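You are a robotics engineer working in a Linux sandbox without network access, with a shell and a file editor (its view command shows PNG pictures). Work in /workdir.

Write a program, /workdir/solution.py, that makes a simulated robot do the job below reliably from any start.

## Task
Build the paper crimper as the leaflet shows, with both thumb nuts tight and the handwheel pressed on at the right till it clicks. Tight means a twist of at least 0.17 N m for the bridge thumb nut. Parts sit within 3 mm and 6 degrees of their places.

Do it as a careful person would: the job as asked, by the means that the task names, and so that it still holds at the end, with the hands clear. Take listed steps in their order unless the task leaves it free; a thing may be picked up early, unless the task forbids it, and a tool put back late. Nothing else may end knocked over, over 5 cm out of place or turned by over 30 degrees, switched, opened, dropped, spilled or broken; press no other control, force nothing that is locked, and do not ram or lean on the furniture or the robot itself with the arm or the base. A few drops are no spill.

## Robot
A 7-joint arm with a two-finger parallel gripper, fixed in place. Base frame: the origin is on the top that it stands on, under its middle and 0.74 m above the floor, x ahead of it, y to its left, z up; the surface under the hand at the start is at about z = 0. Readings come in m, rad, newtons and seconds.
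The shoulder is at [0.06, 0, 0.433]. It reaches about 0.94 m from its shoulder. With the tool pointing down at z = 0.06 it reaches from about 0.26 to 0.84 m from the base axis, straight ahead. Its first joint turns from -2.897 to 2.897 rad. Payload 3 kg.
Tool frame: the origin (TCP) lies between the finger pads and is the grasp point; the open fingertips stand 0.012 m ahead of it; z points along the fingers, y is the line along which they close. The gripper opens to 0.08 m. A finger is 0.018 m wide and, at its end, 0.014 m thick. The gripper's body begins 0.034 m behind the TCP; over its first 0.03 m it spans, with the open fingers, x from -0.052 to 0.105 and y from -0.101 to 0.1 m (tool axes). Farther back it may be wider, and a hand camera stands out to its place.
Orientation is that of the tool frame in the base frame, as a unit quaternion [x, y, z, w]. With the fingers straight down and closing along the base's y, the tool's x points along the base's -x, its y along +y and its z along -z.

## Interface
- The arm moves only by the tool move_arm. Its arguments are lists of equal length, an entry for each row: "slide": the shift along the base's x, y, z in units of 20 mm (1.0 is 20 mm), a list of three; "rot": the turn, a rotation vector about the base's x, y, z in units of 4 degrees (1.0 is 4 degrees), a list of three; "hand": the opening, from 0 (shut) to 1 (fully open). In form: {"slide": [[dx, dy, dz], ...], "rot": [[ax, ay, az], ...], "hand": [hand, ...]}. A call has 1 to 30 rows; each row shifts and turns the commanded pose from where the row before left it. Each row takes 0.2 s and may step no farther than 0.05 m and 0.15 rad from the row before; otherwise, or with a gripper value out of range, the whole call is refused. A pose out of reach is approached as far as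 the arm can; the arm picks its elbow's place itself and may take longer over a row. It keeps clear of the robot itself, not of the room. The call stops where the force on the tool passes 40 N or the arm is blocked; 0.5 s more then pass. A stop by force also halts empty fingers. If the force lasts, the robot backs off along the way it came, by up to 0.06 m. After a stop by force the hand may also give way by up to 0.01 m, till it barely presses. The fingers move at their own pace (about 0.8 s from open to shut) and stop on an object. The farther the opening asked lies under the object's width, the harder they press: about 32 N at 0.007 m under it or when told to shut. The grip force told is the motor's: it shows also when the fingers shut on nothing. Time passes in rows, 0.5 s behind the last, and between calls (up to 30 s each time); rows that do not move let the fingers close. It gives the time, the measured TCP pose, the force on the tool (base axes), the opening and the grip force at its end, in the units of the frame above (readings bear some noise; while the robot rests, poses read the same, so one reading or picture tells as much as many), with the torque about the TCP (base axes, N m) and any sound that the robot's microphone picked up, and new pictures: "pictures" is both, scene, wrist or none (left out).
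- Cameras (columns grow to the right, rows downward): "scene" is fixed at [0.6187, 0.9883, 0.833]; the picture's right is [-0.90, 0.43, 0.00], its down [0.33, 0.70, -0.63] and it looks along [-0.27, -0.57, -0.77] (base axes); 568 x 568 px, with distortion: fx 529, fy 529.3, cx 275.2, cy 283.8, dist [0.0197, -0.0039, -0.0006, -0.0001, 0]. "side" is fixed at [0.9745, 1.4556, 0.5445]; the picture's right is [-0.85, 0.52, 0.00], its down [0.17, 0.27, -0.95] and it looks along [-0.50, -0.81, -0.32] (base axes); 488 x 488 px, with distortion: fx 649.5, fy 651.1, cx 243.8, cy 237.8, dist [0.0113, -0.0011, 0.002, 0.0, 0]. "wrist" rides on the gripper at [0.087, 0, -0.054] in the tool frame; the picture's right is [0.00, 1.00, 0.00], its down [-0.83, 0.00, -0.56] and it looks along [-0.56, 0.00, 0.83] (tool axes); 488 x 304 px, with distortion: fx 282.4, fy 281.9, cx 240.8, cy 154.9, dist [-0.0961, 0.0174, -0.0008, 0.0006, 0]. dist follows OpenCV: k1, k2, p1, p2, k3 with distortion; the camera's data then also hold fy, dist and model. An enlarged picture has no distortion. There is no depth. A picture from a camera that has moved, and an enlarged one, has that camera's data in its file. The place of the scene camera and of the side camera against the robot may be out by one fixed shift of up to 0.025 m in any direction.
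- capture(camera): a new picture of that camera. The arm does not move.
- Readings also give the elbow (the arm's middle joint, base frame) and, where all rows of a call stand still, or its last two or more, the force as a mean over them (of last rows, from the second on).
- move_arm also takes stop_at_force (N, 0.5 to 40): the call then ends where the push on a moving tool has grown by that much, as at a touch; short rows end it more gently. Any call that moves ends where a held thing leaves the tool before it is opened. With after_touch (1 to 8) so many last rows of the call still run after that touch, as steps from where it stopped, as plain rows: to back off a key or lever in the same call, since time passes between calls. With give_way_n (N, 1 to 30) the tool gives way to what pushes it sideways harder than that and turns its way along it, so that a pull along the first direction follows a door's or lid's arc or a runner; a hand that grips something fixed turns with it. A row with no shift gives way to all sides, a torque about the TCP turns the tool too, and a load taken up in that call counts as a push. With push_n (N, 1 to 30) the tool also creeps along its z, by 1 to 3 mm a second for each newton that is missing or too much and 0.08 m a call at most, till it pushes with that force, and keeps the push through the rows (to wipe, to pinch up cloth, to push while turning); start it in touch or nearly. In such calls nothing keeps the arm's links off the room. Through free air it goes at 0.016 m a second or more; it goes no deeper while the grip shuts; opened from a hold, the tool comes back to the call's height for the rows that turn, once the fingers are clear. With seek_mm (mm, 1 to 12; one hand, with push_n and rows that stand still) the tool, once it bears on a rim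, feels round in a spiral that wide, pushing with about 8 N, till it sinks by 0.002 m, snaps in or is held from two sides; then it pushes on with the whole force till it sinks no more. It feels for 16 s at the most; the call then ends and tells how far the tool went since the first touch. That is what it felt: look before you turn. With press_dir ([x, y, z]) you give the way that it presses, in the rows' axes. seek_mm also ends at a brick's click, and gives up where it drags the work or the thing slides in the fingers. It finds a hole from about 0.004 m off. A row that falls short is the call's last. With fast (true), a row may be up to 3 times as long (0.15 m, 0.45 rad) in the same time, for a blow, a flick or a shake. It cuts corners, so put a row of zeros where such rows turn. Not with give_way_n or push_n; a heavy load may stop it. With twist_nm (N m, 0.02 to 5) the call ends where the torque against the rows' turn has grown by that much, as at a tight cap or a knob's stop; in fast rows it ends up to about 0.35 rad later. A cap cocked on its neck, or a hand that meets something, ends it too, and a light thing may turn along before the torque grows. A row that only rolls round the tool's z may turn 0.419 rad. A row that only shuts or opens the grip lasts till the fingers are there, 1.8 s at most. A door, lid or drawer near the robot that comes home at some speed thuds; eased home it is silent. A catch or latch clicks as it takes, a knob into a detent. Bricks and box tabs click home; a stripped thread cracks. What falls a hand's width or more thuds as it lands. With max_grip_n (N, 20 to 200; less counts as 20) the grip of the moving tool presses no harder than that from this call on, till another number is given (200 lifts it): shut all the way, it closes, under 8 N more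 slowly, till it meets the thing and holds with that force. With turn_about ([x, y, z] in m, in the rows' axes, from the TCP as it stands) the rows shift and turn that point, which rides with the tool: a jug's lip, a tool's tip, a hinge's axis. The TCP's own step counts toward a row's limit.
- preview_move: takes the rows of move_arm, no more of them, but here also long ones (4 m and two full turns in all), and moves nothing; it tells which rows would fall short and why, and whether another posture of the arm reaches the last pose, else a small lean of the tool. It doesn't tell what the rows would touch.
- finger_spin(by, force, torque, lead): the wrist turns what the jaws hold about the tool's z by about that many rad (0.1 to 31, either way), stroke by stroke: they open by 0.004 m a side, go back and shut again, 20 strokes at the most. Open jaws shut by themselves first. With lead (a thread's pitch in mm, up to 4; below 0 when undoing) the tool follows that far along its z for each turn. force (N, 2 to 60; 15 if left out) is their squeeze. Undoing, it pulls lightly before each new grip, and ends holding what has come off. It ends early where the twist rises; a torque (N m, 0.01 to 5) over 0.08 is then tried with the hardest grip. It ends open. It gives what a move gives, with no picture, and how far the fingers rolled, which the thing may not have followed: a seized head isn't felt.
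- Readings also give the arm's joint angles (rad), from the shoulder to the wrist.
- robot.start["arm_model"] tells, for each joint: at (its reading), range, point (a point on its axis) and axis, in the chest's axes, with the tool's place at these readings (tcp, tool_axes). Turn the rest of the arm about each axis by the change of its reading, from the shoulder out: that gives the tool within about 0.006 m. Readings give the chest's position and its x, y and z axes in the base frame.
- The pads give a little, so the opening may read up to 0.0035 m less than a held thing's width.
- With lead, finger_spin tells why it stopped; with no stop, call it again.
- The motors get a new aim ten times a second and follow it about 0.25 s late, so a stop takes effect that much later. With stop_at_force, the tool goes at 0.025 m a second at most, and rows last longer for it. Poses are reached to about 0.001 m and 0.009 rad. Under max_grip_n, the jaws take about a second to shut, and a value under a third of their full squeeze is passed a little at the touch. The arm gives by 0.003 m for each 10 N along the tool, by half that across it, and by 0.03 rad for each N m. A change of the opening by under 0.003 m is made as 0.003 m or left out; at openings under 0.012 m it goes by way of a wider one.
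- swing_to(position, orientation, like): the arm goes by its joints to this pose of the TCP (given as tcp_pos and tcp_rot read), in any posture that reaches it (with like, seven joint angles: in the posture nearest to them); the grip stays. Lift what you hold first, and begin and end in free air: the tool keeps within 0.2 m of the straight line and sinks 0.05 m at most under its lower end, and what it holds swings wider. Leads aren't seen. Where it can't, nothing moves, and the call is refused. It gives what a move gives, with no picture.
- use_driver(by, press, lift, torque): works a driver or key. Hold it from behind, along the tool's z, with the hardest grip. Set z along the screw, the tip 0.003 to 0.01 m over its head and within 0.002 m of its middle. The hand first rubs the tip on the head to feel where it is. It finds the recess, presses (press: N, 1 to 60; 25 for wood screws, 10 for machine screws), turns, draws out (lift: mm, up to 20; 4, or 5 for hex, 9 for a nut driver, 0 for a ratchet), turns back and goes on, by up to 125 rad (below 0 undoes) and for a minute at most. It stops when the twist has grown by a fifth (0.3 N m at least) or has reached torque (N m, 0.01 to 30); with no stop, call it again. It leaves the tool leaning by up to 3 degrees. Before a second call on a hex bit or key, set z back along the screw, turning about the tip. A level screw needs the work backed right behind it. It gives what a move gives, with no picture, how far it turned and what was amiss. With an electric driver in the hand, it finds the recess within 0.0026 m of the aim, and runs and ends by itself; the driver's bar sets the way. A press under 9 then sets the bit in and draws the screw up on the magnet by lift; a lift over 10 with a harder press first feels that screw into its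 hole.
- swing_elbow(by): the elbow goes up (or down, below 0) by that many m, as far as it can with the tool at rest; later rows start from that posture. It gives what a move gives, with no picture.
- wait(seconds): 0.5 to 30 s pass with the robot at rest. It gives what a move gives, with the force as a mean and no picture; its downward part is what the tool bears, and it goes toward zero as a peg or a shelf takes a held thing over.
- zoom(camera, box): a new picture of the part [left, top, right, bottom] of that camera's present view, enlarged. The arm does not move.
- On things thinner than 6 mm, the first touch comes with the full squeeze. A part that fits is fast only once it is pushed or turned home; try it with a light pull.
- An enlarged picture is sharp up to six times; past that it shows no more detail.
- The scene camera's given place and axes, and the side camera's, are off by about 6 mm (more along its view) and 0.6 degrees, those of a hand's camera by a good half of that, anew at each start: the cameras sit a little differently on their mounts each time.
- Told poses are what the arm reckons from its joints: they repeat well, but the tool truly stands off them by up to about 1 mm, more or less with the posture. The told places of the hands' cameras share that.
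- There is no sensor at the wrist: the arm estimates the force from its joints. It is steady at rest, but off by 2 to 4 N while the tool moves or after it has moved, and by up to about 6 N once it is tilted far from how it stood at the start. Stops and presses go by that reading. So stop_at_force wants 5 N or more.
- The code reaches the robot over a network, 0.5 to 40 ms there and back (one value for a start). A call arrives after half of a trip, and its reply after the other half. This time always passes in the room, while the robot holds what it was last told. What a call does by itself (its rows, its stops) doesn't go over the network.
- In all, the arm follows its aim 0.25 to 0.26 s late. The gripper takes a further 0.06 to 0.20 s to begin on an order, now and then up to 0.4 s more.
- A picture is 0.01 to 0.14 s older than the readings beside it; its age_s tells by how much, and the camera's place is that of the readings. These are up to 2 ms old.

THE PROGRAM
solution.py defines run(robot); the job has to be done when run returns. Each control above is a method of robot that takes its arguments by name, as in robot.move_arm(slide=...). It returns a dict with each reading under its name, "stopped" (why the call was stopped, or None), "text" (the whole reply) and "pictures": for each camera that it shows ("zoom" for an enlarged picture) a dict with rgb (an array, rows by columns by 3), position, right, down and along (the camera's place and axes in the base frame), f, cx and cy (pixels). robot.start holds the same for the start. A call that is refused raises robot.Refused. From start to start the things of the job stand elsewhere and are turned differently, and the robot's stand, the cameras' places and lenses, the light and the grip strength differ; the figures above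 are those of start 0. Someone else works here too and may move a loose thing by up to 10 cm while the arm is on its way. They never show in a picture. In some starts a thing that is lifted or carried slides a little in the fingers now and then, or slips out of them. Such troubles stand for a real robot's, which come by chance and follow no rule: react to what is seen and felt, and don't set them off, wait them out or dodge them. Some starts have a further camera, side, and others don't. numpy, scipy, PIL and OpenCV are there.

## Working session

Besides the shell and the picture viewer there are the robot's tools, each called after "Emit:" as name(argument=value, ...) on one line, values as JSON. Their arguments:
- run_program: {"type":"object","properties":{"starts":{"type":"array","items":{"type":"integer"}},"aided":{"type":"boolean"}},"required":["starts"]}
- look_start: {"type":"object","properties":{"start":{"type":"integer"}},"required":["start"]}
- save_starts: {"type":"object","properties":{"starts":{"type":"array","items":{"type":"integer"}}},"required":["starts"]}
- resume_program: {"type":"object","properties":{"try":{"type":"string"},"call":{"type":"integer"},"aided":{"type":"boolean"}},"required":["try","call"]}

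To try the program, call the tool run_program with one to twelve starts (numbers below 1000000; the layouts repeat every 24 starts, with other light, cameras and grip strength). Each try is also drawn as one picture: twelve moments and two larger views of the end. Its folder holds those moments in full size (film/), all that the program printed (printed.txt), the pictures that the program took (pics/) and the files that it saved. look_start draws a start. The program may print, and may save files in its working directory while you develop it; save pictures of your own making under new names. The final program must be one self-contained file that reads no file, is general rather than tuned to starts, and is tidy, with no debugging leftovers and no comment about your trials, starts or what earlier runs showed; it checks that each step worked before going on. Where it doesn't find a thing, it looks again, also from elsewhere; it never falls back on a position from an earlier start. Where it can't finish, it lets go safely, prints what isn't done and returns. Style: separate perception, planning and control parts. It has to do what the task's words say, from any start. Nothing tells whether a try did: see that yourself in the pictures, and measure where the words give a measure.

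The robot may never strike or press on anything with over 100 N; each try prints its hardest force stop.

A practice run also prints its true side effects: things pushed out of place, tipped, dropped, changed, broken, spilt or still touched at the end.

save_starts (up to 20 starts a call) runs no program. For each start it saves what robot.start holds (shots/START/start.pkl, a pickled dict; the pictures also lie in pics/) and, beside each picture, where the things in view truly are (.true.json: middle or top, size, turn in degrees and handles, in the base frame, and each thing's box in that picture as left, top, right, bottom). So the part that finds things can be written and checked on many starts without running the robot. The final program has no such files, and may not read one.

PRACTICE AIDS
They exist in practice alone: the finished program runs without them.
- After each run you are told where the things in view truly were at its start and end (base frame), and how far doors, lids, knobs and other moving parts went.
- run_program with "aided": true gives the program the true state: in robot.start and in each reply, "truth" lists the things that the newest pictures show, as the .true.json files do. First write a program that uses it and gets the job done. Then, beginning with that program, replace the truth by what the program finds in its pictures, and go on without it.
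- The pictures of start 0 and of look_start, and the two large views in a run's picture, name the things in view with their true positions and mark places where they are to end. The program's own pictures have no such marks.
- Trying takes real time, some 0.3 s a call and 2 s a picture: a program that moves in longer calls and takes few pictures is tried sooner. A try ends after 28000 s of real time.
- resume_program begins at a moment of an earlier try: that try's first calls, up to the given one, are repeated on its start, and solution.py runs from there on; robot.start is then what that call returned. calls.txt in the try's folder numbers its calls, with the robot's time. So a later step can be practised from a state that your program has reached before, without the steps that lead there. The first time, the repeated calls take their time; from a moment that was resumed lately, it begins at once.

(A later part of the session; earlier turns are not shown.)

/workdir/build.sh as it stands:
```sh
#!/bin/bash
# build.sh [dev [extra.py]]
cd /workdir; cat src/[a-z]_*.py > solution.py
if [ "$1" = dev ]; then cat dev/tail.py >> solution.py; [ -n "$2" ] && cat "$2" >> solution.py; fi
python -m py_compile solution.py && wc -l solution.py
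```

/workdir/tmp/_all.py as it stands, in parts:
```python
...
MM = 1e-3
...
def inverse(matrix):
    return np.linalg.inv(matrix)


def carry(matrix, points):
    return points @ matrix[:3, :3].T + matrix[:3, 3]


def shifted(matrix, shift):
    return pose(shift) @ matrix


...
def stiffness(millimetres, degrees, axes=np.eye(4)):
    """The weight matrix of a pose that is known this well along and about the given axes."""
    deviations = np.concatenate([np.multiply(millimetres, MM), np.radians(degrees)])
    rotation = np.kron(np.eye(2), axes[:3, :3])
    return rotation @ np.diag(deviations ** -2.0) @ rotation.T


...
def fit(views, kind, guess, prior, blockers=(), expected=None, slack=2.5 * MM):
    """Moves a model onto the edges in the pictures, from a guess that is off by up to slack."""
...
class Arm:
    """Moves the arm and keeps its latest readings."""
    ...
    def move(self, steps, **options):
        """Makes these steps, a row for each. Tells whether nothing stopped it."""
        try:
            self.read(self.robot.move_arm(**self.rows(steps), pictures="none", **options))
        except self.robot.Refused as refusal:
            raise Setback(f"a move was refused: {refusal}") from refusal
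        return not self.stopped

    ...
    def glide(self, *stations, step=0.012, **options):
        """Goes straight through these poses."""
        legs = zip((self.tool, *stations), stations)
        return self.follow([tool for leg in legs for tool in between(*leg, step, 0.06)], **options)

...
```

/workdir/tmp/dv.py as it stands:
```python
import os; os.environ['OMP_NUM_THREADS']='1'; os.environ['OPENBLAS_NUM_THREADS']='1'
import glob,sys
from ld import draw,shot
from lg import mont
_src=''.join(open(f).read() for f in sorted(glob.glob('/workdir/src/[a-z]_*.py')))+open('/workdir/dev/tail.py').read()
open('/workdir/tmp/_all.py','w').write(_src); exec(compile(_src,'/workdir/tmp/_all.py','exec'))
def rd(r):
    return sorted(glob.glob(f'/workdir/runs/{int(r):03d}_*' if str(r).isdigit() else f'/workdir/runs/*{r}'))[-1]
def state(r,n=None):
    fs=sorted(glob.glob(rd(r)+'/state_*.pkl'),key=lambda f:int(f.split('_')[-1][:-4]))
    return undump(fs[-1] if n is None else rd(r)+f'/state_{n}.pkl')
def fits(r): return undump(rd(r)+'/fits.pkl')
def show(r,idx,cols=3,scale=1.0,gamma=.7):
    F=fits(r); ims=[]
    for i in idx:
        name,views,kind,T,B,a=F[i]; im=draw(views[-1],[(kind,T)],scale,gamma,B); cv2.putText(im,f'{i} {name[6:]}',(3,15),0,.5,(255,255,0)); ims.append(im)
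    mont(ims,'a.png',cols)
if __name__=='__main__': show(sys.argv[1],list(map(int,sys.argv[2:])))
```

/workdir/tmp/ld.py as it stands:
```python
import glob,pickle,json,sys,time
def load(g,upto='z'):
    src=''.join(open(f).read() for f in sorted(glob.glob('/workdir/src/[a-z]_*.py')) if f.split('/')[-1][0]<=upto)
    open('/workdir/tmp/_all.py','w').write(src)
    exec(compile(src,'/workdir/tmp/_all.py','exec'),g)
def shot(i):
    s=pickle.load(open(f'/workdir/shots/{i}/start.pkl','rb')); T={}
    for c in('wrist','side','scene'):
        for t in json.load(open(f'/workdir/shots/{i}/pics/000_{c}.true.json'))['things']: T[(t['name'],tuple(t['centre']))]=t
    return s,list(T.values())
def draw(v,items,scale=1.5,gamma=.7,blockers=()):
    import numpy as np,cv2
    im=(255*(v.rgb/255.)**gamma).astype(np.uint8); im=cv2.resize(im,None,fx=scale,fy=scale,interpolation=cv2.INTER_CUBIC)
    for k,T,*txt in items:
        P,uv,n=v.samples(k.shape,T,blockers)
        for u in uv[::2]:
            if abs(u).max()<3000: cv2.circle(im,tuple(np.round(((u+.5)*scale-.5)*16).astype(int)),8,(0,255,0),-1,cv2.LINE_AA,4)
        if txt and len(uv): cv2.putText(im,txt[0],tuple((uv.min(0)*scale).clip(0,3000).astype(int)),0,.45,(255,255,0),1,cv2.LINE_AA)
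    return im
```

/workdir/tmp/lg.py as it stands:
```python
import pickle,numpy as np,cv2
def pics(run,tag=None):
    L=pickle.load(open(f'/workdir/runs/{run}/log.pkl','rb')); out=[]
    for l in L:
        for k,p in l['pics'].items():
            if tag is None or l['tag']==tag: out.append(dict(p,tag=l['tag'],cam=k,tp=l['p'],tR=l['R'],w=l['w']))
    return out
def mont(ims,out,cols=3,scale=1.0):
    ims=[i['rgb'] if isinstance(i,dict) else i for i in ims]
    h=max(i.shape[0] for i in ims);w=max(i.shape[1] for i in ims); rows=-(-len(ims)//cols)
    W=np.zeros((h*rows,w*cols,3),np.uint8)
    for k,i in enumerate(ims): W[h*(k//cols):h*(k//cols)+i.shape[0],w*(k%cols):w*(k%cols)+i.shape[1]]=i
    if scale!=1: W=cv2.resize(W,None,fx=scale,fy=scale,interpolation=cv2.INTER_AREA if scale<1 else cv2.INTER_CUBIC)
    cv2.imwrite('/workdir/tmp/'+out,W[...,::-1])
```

```bash
cd /workdir; grep -h "held" runs/0{08,09,1?,2?}_*/dev.txt 2>/dev/null | awk '{s=$0; sub(/.*\) d/,"",s); split(s,a," "); if (a[1]*a[1]+a[3]*a[3]>1.7 || a[5]*a[5]>3) print substr($0,1,110)}'; ls runs | tr '\n' ' '; python - <<'E'
import json,glob
for i in range(12):
    print(i, [f.split('_')[-1] for f in glob.glob(f'/workdir/shots/{i}/pics/*.png')], end='; ')
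E
```

```text
  #125 [29] held block q0.97 (s0.96 c0.89 v0.85) d-0.1 0.0 2.2 0.2 2.7 0.1
  #124 [27] held bridge q0.90 (s0.88 c0.97 v0.67) d0.6 -0.7 5.4 -0.0 -0.3 -0.2
  #125 [30] held handwheel q0.72 (s0.68 c1.00 v0.80) d-1.5 -0.7 0.1 -0.1 -0.5 -0.0
  #137 [34] held roller q0.75 (s0.65 c0.82 v0.82) d-0.1 -0.6 7.3 0.0 -1.0 -0.2
  #208 [52] held block q0.98 (s0.97 c1.00 v0.79) d-2.6 -0.1 1.4 -0.3 -1.0 0.0
  #295 [79] held block q0.93 (s0.91 c1.00 v0.75) d-1.3 -0.1 1.0 0.1 0.3 0.2
002_start0 003_start5 004_start5 005_start5 006_start0 006_start9 007_start0 007_start1 007_start10 007_start11 007_start2 007_start3 007_start4 007_start5 007_start6 007_start7 007_start8 007_start9 008_start6 009_start6 010_start6 011_start6 012_start6 013_start6 014_start6 015_start6 016_start6 017_start6 018_start6 019_start6 020_start6 021_start6 0 ['scene.png', 'wrist.png', 'side.png']; 1 ['scene.png', 'wrist.png', 'side.png']; 2 ['scene.png', 'wrist.png', 'side.png']; 3 ['scene.png', 'wrist.png', 'side.png']; 4 ['scene.png', 'wrist.png', 'side.png']; 5 ['scene.png', 'wrist.png', 'side.png']; 6 ['scene.png', 'wrist.png', 'side.png']; 7 ['scene.png', 'wrist.png', 'side.png']; 8 ['scene.png', 'wrist.png', 'side.png']; 9 ['scene.png', 'wrist.png', 'side.png']; 10 ['scene.png', 'wrist.png', 'side.png']; 11 ['scene.png', 'wrist.png', 'side.png']; 
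```

```bash
cd /workdir/tmp; cat > n2.py <<'E'
from dv import *
F=fits(21)
for i in [52,54,56,72,74,79,81,48,15,26,28]:
    name,views,k,T,B,a=F[i]; view,_,tool,inh,B=a
    res=[]
    for sx in (10,0.5):
        f=fit([view],k,T,stiffness((sx,.4,5),(.7,3,.7),tool),B,expected=tool@(F[52][5][3] if i in(54,56) else F[79][5][3] if i==81 else F[72][5][3] if i==74 else inh))
        res.append((np.round(carry(inverse(tool)@f.pose,k.shape.middle)*1e3,1),round(f.quality,2)))
    print(i,k.name,np.round(carry(inh,k.shape.middle)*1e3,1),res)
E
python n2.py
```

```text
52 black pressure block [ 0.  0. 14.] [(array([-1.3, -0.1, 14.6]), np.float64(0.94)), (array([ 0.1, -0.1, 12.9]), np.float64(0.89))]
54 black pressure block [-2.6 -0.1 15.4] [(array([-1.4,  0. , 14.4]), np.float64(0.95)), (array([-0.1,  0. , 13.5]), np.float64(0.88))]
56 black pressure block [-2.6  0.  15.2] [(array([-1.5,  0.1, 14.2]), np.float64(0.94)), (array([ 0.1,  0.1, 12.5]), np.float64(0.88))]
72 black pressure block [ 0.  0. 14.] [(array([-2.2, -0.2, 14.6]), np.float64(0.93)), (array([ 0.3, -0.3, 12. ]), np.float64(0.9))]
74 black pressure block [-0.7 -0.3 13.3] [(array([-2.3,  0.1, 14.9]), np.float64(0.94)), (array([-0. ,  0.1, 12.4]), np.float64(0.86))]
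79 black pressure block [ 0.  0. 15.] [(array([-1.8, -0.1, 16.3]), np.float64(0.95)), (array([-0.2, -0.1, 15.1]), np.float64(0.88))]
81 black pressure block [-1.3 -0.1 16. ] [(array([-1.2,  0.2, 16.2]), np.float64(0.95)), (array([ 0.1,  0.2, 15.1]), np.float64(0.93))]
48 black pressure block [-0.  0. 10.] [(array([-1.3,  0.2, 10.2]), np.float64(0.99)), (array([-0.2,  0.2,  9.5]), np.float64(0.99))]
15 white bearing block [ 0.  0. 13.] [(array([-0.4, -0.1, 12.5]), np.float64(0.96)), (array([-0.2, -0.1, 12.3]), np.float64(0.96))]
26 white bearing block [ 0.  0. 13.] [(array([ 2.2, -0.1, 12.9]), np.float64(0.98)), (array([ 0.3, -0.1, 14.2]), np.float64(0.91))]
28 white bearing block [ 0.9 -0.1 13.8] [(array([ 1.9, -0. , 12.7]), np.float64(0.93)), (array([ 1. , -0. , 13.3]), np.float64(0.94))]
```

```bash
cd /workdir; sed -n '210,216p;572,578p' runs/021_start6/calls.txt | cut -c1-150; cat > dev/e5.py <<'E'

def DEV(robot):
    arm = Arm(robot); arm.asked = 0
    def tr():
        return [(t['name'][:14], t['centre'], t['yaw']) for t in (robot.truth or []) if any(k in t['name'] for k in ('wheel', 'frame', 'drive'))]
    d = -np.array([np.cos(np.radians(93.9)), np.sin(np.radians(93.9)), 0])
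    p0 = arm.tool[:3, 3].copy()
    def rep(tag):
        print(tag, 'went', np.round((arm.tool[:3, 3] - p0) @ d * 1e3, 1), 'f', arm.force, 'w', arm.opening, 'heard', arm.heard, '|', arm.stopped)
    robot.capture(camera='scene'); print(tr())
    for k in range(7):
        arm.glide(shifted(arm.tool, d * 0.004), step=MM, stop_at_force=33); rep(k)
        print(' ', robot.log[-1][2]['text'].replace('\n', ' | ')[:900] if arm.heard not in ('', 'None', '[]') or arm.stopped else '')
        o = robot.wait(seconds=0.5); print('  rest f', o['ft_force'])
        robot.capture(camera='scene'); print(' ', tr())
        if arm.stopped: break
    robot.zoom(camera='side', box=[200, 150, 400, 350])
    robot.zoom(camera='scene', box=[250, 200, 400, 350])
E
./build.sh dev dev/e5.py
```

```text
210 328.7 s move_arm
211 328.7 s zoom
212 329.6 s zoom
213 331.0 s move_arm
214 333.3 s move_arm
215 334.3 s move_arm
216 334.3 s zoom
572 896.8 s swing_to
573 897.7 s move_arm
574 897.7 s zoom
575 898.2 s zoom
576 904.3 s move_arm
577 904.3 s zoom
578 904.8 s zoom
2440 solution.py
```

Emit:
resume_program(try="021_start6", call=576, aided=true)

```text
start 6: the program ran to its end; ended at 921 s after 24 calls; force stops 0; side effects: crimp wheel is still touched; picture: runs/022_start6/film.png
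truly, at the start (base frame, m): paper crimper frame middle [0.481, 0.141, 0.064], turned 94.0 degrees; silver drive roller middle [0.592, 0.366, 0.024], turned -55.0 degrees; gold top roller middle [0.276, 0.05, 0.024], turned -44.0 degrees; white bearing block middle [0.308, -0.097, 0.02], turned -11.0 degrees; black pressure block middle [0.266, -0.032, 0.014], turned 51.0 degrees; white bearing block middle [0.677, 0.278, 0.02], turned -45.0 degrees; black pressure block middle [0.788, 0.344, 0.014], turned -174.0 degrees; silver bridge middle [0.424, -0.071, 0.017], turned 45.0 degrees; black feed plate middle [0.686, 0.191, 0.02], turned 45.0 degrees; bridge thumb nut middle [0.251, -0.091, 0.012], turned -86.0 degrees; bridge thumb nut middle [0.636, 0.332, 0.012], turned -44.0 degrees; black handwheel middle [0.761, 0.266, 0.034], turned -136.0 degrees; paper crimper leaflet middle [0.312, 0.365, 0.133], turned 53.0 degrees; blue project board middle [0.509, 0.127, 0.011], turned 45.0 degrees
truly, at the end (base frame, m): paper crimper frame middle [0.481, 0.141, 0.064], turned 94.0 degrees; silver drive roller middle [0.464, 0.147, 0.057], turned 7.0 degrees; gold top roller middle [0.465, 0.139, 0.084], turned 5.0 degrees; white bearing block middle [0.468, 0.089, 0.076], turned 94.0 degrees; black pressure block middle [0.468, 0.089, 0.098], turned 94.0 degrees; white bearing block middle [0.46, 0.19, 0.076], turned -86.0 degrees; black pressure block middle [0.46, 0.19, 0.098], turned 94.0 degrees; silver bridge middle [0.464, 0.14, 0.11], turned 93.0 degrees; black feed plate middle [0.514, 0.143, 0.063], turned -86.0 degrees; bridge thumb nut middle [0.487, 0.09, 0.119], turned -23.0 degrees; bridge thumb nut middle [0.441, 0.189, 0.119], turned 17.0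 degrees; black handwheel middle [0.458, 0.216, 0.057], turned 7.0 degrees; blue project board middle [0.51, 0.127, 0.011], turned 45.0 degrees; paper crimper leaflet middle [0.312, 0.365, 0.133], turned 53.0 degrees
[('paper crimper ', [0.481, 0.141, 0.064], 94.0), ('silver drive r', [0.463, 0.147, 0.056], 4.0), ('black handwhee', [0.456, 0.235, 0.057], 4.0)]
0 went 3.8 f [-1.1  1.3 -0.5] w 0.049 heard  | None
1 went 7.3 f [-1.9  1.7 -0.9] w 0.049 heard  | None
2 went 11.2 f [-1.   0.9 -0.6] w 0.049 heard  | None
3 went 16.2 f [-1.8  1.1 -0.6] w 0.049 heard  | None
4 went 17.8 f [-2.4  6.3 -0.9] w 0.049 heard snap | None
5 went 17.9 f [-3.9 14.1 -1.4] w 0.049 heard  | None
6 went 18.1 f [-3.5 21.8 -5. ] w 0.049 heard  | None
calls 24 sim 920.9 cpu 1 wall 57
```

```bash
cd /workdir; ./dt 22 900; ls runs/022_start6 runs/022_start6/pics | head -60; tail -25 runs/022_start6/printed.txt | cut -c1-300
```

```text
[('paper crimper ', [0.481, 0.141, 0.064], 94.0), ('silver drive r', [0.463, 0.147, 0.056], 4.0), ('black handwhee', [0.456, 0.235, 0.057], 4.0)]
  #2 move_arm {'stop_at_force': 33} z0.0558 f[-1.1, 1.3, -0.5] w0.049  None 
0 went 3.8 f [-1.1  1.3 -0.5] w 0.049 heard  | None
  
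  rest f [-0.9, 1.3, -0.5]
  [('paper crimper ', [0.481, 0.141, 0.064], 94.0), ('silver drive r', [0.463, 0.147, 0.056], 4.0), ('black handwhee', [0.457, 0.231, 0.056], 4.0)]
  #5 move_arm {'stop_at_force': 33} z0.0557 f[-1.9, 1.7, -0.9] w0.049  None 
1 went 7.3 f [-1.9  1.7 -0.9] w 0.049 heard  | None
  
  rest f [-1.9, 1.7, -1.2]
  [('paper crimper ', [0.481, 0.141, 0.064], 94.0), ('silver drive r', [0.463, 0.147, 0.056], 4.0), ('black handwhee', [0.458, 0.227, 0.056], 4.0)]
  #8 move_arm {'stop_at_force': 33} z0.0559 f[-1.0, 0.9, -0.6] w0.049  None 
2 went 11.2 f [-1.   0.9 -0.6] w 0.049 heard  | None
  
  rest f [-0.6, 0.4, -1.0]
  [('paper crimper ', [0.481, 0.141, 0.064], 94.0), ('silver drive r', [0.463, 0.147, 0.056], 4.0), ('black handwhee', [0.458, 0.223, 0.056], 4.0)]
  #11 move_arm {'stop_at_force': 33} z0.0557 f[-1.8, 1.1, -0.6] w0.049  None 
3 went 16.2 f [-1.8  1.1 -0.6] w 0.049 heard  | None
  
  rest f [-1.8, 1.2, -0.4]
  [('paper crimper ', [0.481, 0.141, 0.064], 94.0), ('silver drive r', [0.463, 0.147, 0.056], 4.0), ('black handwhee', [0.459, 0.219, 0.056], 4.0)]
  #14 move_arm {'stop_at_force': 33} z0.0557 f[-2.4, 6.3, -0.9] w0.049  None heard: snap
4 went 17.8 f [-2.4  6.3 -0.9] w 0.049 heard snap | None
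  time_s: 915.1 | tcp_pos: [0.4586, 0.2214, 0.0557] | tcp_rot: [0.722, -0.67, 0.129, 0.119] | ft_force: [-2.4, 6.3, -0.9] | ft_torque: [-0.27, 0.23, -0.04] | gripper_width: 0.049 | grasp_force: 43.8 | joint angles: [0.81, 0.663, -0.23, 2.3, -0.414, 0.405, -0.635] | elbow: [0.252, 0.1738, 0.632] | joints allow a turn about the tool's z of: [3.665, -3.491] | chest position: [-0.0001, -0.0, 0.433] | chest axes: [[1.0, 0.0, 0.0], [0.0, 1.0, 0.0], [0.0, 0.0, 1.0]] | heard: snap
  rest f [-2.4, 6.0, -0.8]
  [('paper crimper ', [0.481, 0.141, 0.064], 94.0), ('silver drive r', [0.464, 0.147, 0.056], 4.0), ('black handwhee', [0.458, 0.217, 0.056], 4.0)]
  #17 move_arm {'stop_at_force': 33} z0.0561 f[-3.9, 14.1, -1.4] w0.049  None 
5 went 17.9 f [-3.9 14.1 -1.4] w 0.049 heard  | None
  
  rest f [-3.9, 14.0, -1.1]
  [('paper crimper ', [0.481, 0.141, 0.064], 94.0), ('silver drive r', [0.464, 0.147, 0.056], 5.0), ('black handwhee', [0.458, 0.217, 0.056], 5.0)]
  #20 move_arm {'stop_at_force': 33} z0.057 f[-3.5, 21.8, -5.0] w0.049  None 
6 went 18.1 f [-3.5 21.8 -5. ] w 0.049 heard  | None
  
  rest f [-3.8, 21.2, -4.2]
  [('paper crimper ', [0.481, 0.141, 0.064], 94.0), ('silver drive r', [0.464, 0.147, 0.057], 7.0), ('black handwhee', [0.458, 0.216, 0.057], 7.0)]
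calls 24 sim 920.9 cpu 1 wall 57
runs/022_start6:
calls.txt
dev.txt
film
film.png
fits.pkl
log.pkl
pics
printed.txt
solution.py
sw.pkl

runs/022_start6/pics:
629_scene.json
629_scene.png
632_scene.json
632_scene.png
635_scene.json
635_scene.png
638_scene.json
638_scene.png
641_scene.json
641_scene.png
644_scene.json
644_scene.png
647_scene.json
647_scene.png
650_scene.json
650_scene.png
651_zoom.json
651_zoom.png
652_zoom.json
652_zoom.png
[('paper crimper ', [0.481, 0.141, 0.064], 94.0), ('silver drive r', [0.463, 0.147, 0.056], 4.0), ('black handwhee', [0.456, 0.235, 0.057], 4.0)]
0 went 3.8 f [-1.1  1.3 -0.5] w 0.049 heard  | None
1 went 7.3 f [-1.9  1.7 -0.9] w 0.049 heard  | None
2 went 11.2 f [-1.   0.9 -0.6] w 0.049 heard  | None
3 went 16.2 f [-1.8  1.1 -0.6] w 0.049 heard  | None
4 went 17.8 f [-2.4  6.3 -0.9] w 0.049 heard snap | None
5 went 17.9 f [-3.9 14.1 -1.4] w 0.049 heard  | None
6 went 18.1 f [-3.5 21.8 -5. ] w 0.049 heard  | None
calls 24 sim 920.9 cpu 1 wall 57
```

View /workdir/start0/pics/000_side.png

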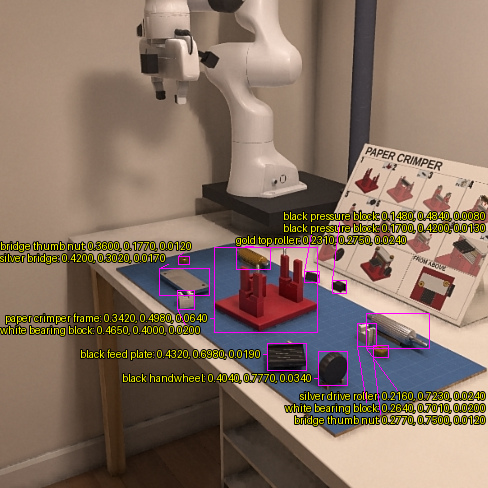

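```bash
cd /workdir; ls pics | head -30; cat > dev/e6.py <<'E'

def DEV(robot):
    arm = Arm(robot); arm.asked = 0
    def tr():
        return [(t['name'][:14], t['centre'], t['yaw']) for t in (robot.truth or []) if any(k in t['name'] for k in ('pressure', 'frame'))]
    robot.capture(camera='scene'); print(tr()); print(arm.tool[:3, 3])
    arm.move(np.zeros((3, 6)), push_n=10, seek_mm=4, press_dir=[0, 0, -1])
    print(robot.log[-1][2]['text'].replace('\n', ' | '))
    robot.capture(camera='scene'); print(tr()); print(arm.tool[:3, 3])
    robot.capture(camera='wrist')
E
./build.sh dev dev/e6.py
```

```text
2432 solution.py
```

Emit:
resume_program(try="021_start6", call=214, aided=true)

```text
start 6: the program ran to its end; ended at 337 s after 4 calls; force stops 0; side effects: crimp pad1 is still touched; picture: runs/023_start6/film.png
truly, at the start (base frame, m): paper crimper frame middle [0.481, 0.141, 0.064], turned 94.0 degrees; silver drive roller middle [0.592, 0.366, 0.024], turned -55.0 degrees; gold top roller middle [0.276, 0.05, 0.024], turned -44.0 degrees; white bearing block middle [0.308, -0.097, 0.02], turned -11.0 degrees; black pressure block middle [0.266, -0.032, 0.014], turned 51.0 degrees; white bearing block middle [0.677, 0.278, 0.02], turned -45.0 degrees; black pressure block middle [0.788, 0.344, 0.014], turned -174.0 degrees; silver bridge middle [0.424, -0.071, 0.017], turned 45.0 degrees; black feed plate middle [0.686, 0.191, 0.02], turned 45.0 degrees; bridge thumb nut middle [0.251, -0.091, 0.012], turned -86.0 degrees; bridge thumb nut middle [0.636, 0.332, 0.012], turned -44.0 degrees; black handwheel middle [0.761, 0.266, 0.034], turned -136.0 degrees; paper crimper leaflet middle [0.312, 0.365, 0.133], turned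 53.0 degrees; blue project board middle [0.509, 0.127, 0.011], turned 45.0 degrees
truly, at the end (base frame, m): paper crimper frame middle [0.481, 0.141, 0.064], turned 94.0 degrees; silver drive roller middle [0.462, 0.147, 0.056], turned 5.0 degrees; gold top roller middle [0.464, 0.139, 0.084], turned 4.0 degrees; white bearing block middle [0.468, 0.088, 0.076], turned 94.0 degrees; black pressure block middle [0.266, -0.032, 0.014], turned 51.0 degrees; white bearing block middle [0.46, 0.19, 0.076], turned -86.0 degrees; black pressure block middle [0.46, 0.19, 0.098], turned 94.0 degrees; silver bridge middle [0.424, -0.071, 0.017], turned 45.0 degrees; black feed plate middle [0.686, 0.191, 0.02], turned 45.0 degrees; bridge thumb nut middle [0.251, -0.091, 0.012], turned -86.0 degrees; bridge thumb nut middle [0.636, 0.332, 0.012], turned -44.0 degrees; black handwheel middle [0.628, 0.099, 0.031], turned -91.0 degrees; blue project board middle [0.509, 0.127, 0.011], turned 45.0 degrees; paper crimper leaflet middle [0.312, 0.365, 0.133], turned 53.0 degrees
[('paper crimper ', [0.481, 0.141, 0.064], 94.0), ('black pressure', [0.266, -0.032, 0.014], 51.0), ('black pressure', [0.462, 0.191, 0.114], 94.0)]
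[0.4629 0.191  0.1275]
time_s: 337.3 | tcp_pos: [0.4604, 0.1899, 0.1111] | tcp_rot: [0.999, 0.036, 0.003, -0.003] | ft_force: [-1.5, 1.0, 1.0] | mean force: [-1.77, 0.24, 5.[('paper crimper ', [0.481, 0.141, 0.064], 94.0), ('black pressure', [0.266, -0.032, 0.014], 51.0), ('black pressure', [0.46, 0.19, 0.098], 94.0)]
[0.4604 0.1899 0.1111]
calls 4 sim 337.3 cpu 1 wall 11
```

```bash
cd /workdir; ./dt 23 1200; grep -n "seek\|press_on" src/*.py | head
```

```text
[('paper crimper ', [0.481, 0.141, 0.064], 94.0), ('black pressure', [0.266, -0.032, 0.014], 51.0), ('black pressure', [0.462, 0.191, 0.114], 94.0)]
[0.4629 0.191  0.1275]
  #2 move_arm {'push_n': 10, 'seek_mm': 4, 'press_dir': [0, 0, -1]} z0.1111 f[-1.5, 1.0, 1.0] w0.0149  stopped in row 3: it sank and bears again, or is held from two sides; the commanded pose is now the measured o the tool went since the first touch: [-0.0021, -0.001, -0.0162]
time_s: 337.3 | tcp_pos: [0.4604, 0.1899, 0.1111] | tcp_rot: [0.999, 0.036, 0.003, -0.003] | ft_force: [-1.5, 1.0, 1.0] | mean force: [-1.77, 0.24, 5.71] | ft_torque: [-0.01, -0.04, 0.19] | gripper_width: 0.0149 | grasp_force: 44.2 | joint angles: [0.431, 0.443, 0.009, 2.536, -0.007, 0.155, -2.766] | elbow: [0.2501, 0.0879, 0.683] | joints allow a turn about the tool's z of: [5.76, -1.745] | the tool went since the first touch: [-0.0021, -0.001, -0.0162] | chest position: [-0.0001, -0.0, 0.433] | chest axes: [[1.0, 0.0, 0.0], [0.0, 1.0, 0.0], [0.0, 0.0, 1.0]] | stopped in row 3: it sank and bears again, or is held from two sides; the commanded pose is now the measured one
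[('paper crimper ', [0.481, 0.141, 0.064], 94.0), ('black pressure', [0.266, -0.032, 0.014], 51.0), ('black pressure', [0.46, 0.19, 0.098], 94.0)]
[0.4604 0.1899 0.1111]
calls 4 sim 337.3 cpu 1 wall 11
src/i_job.py:168:            return self.press_on(step, end)
src/i_job.py:174:    def press_on(self, step, end):
```

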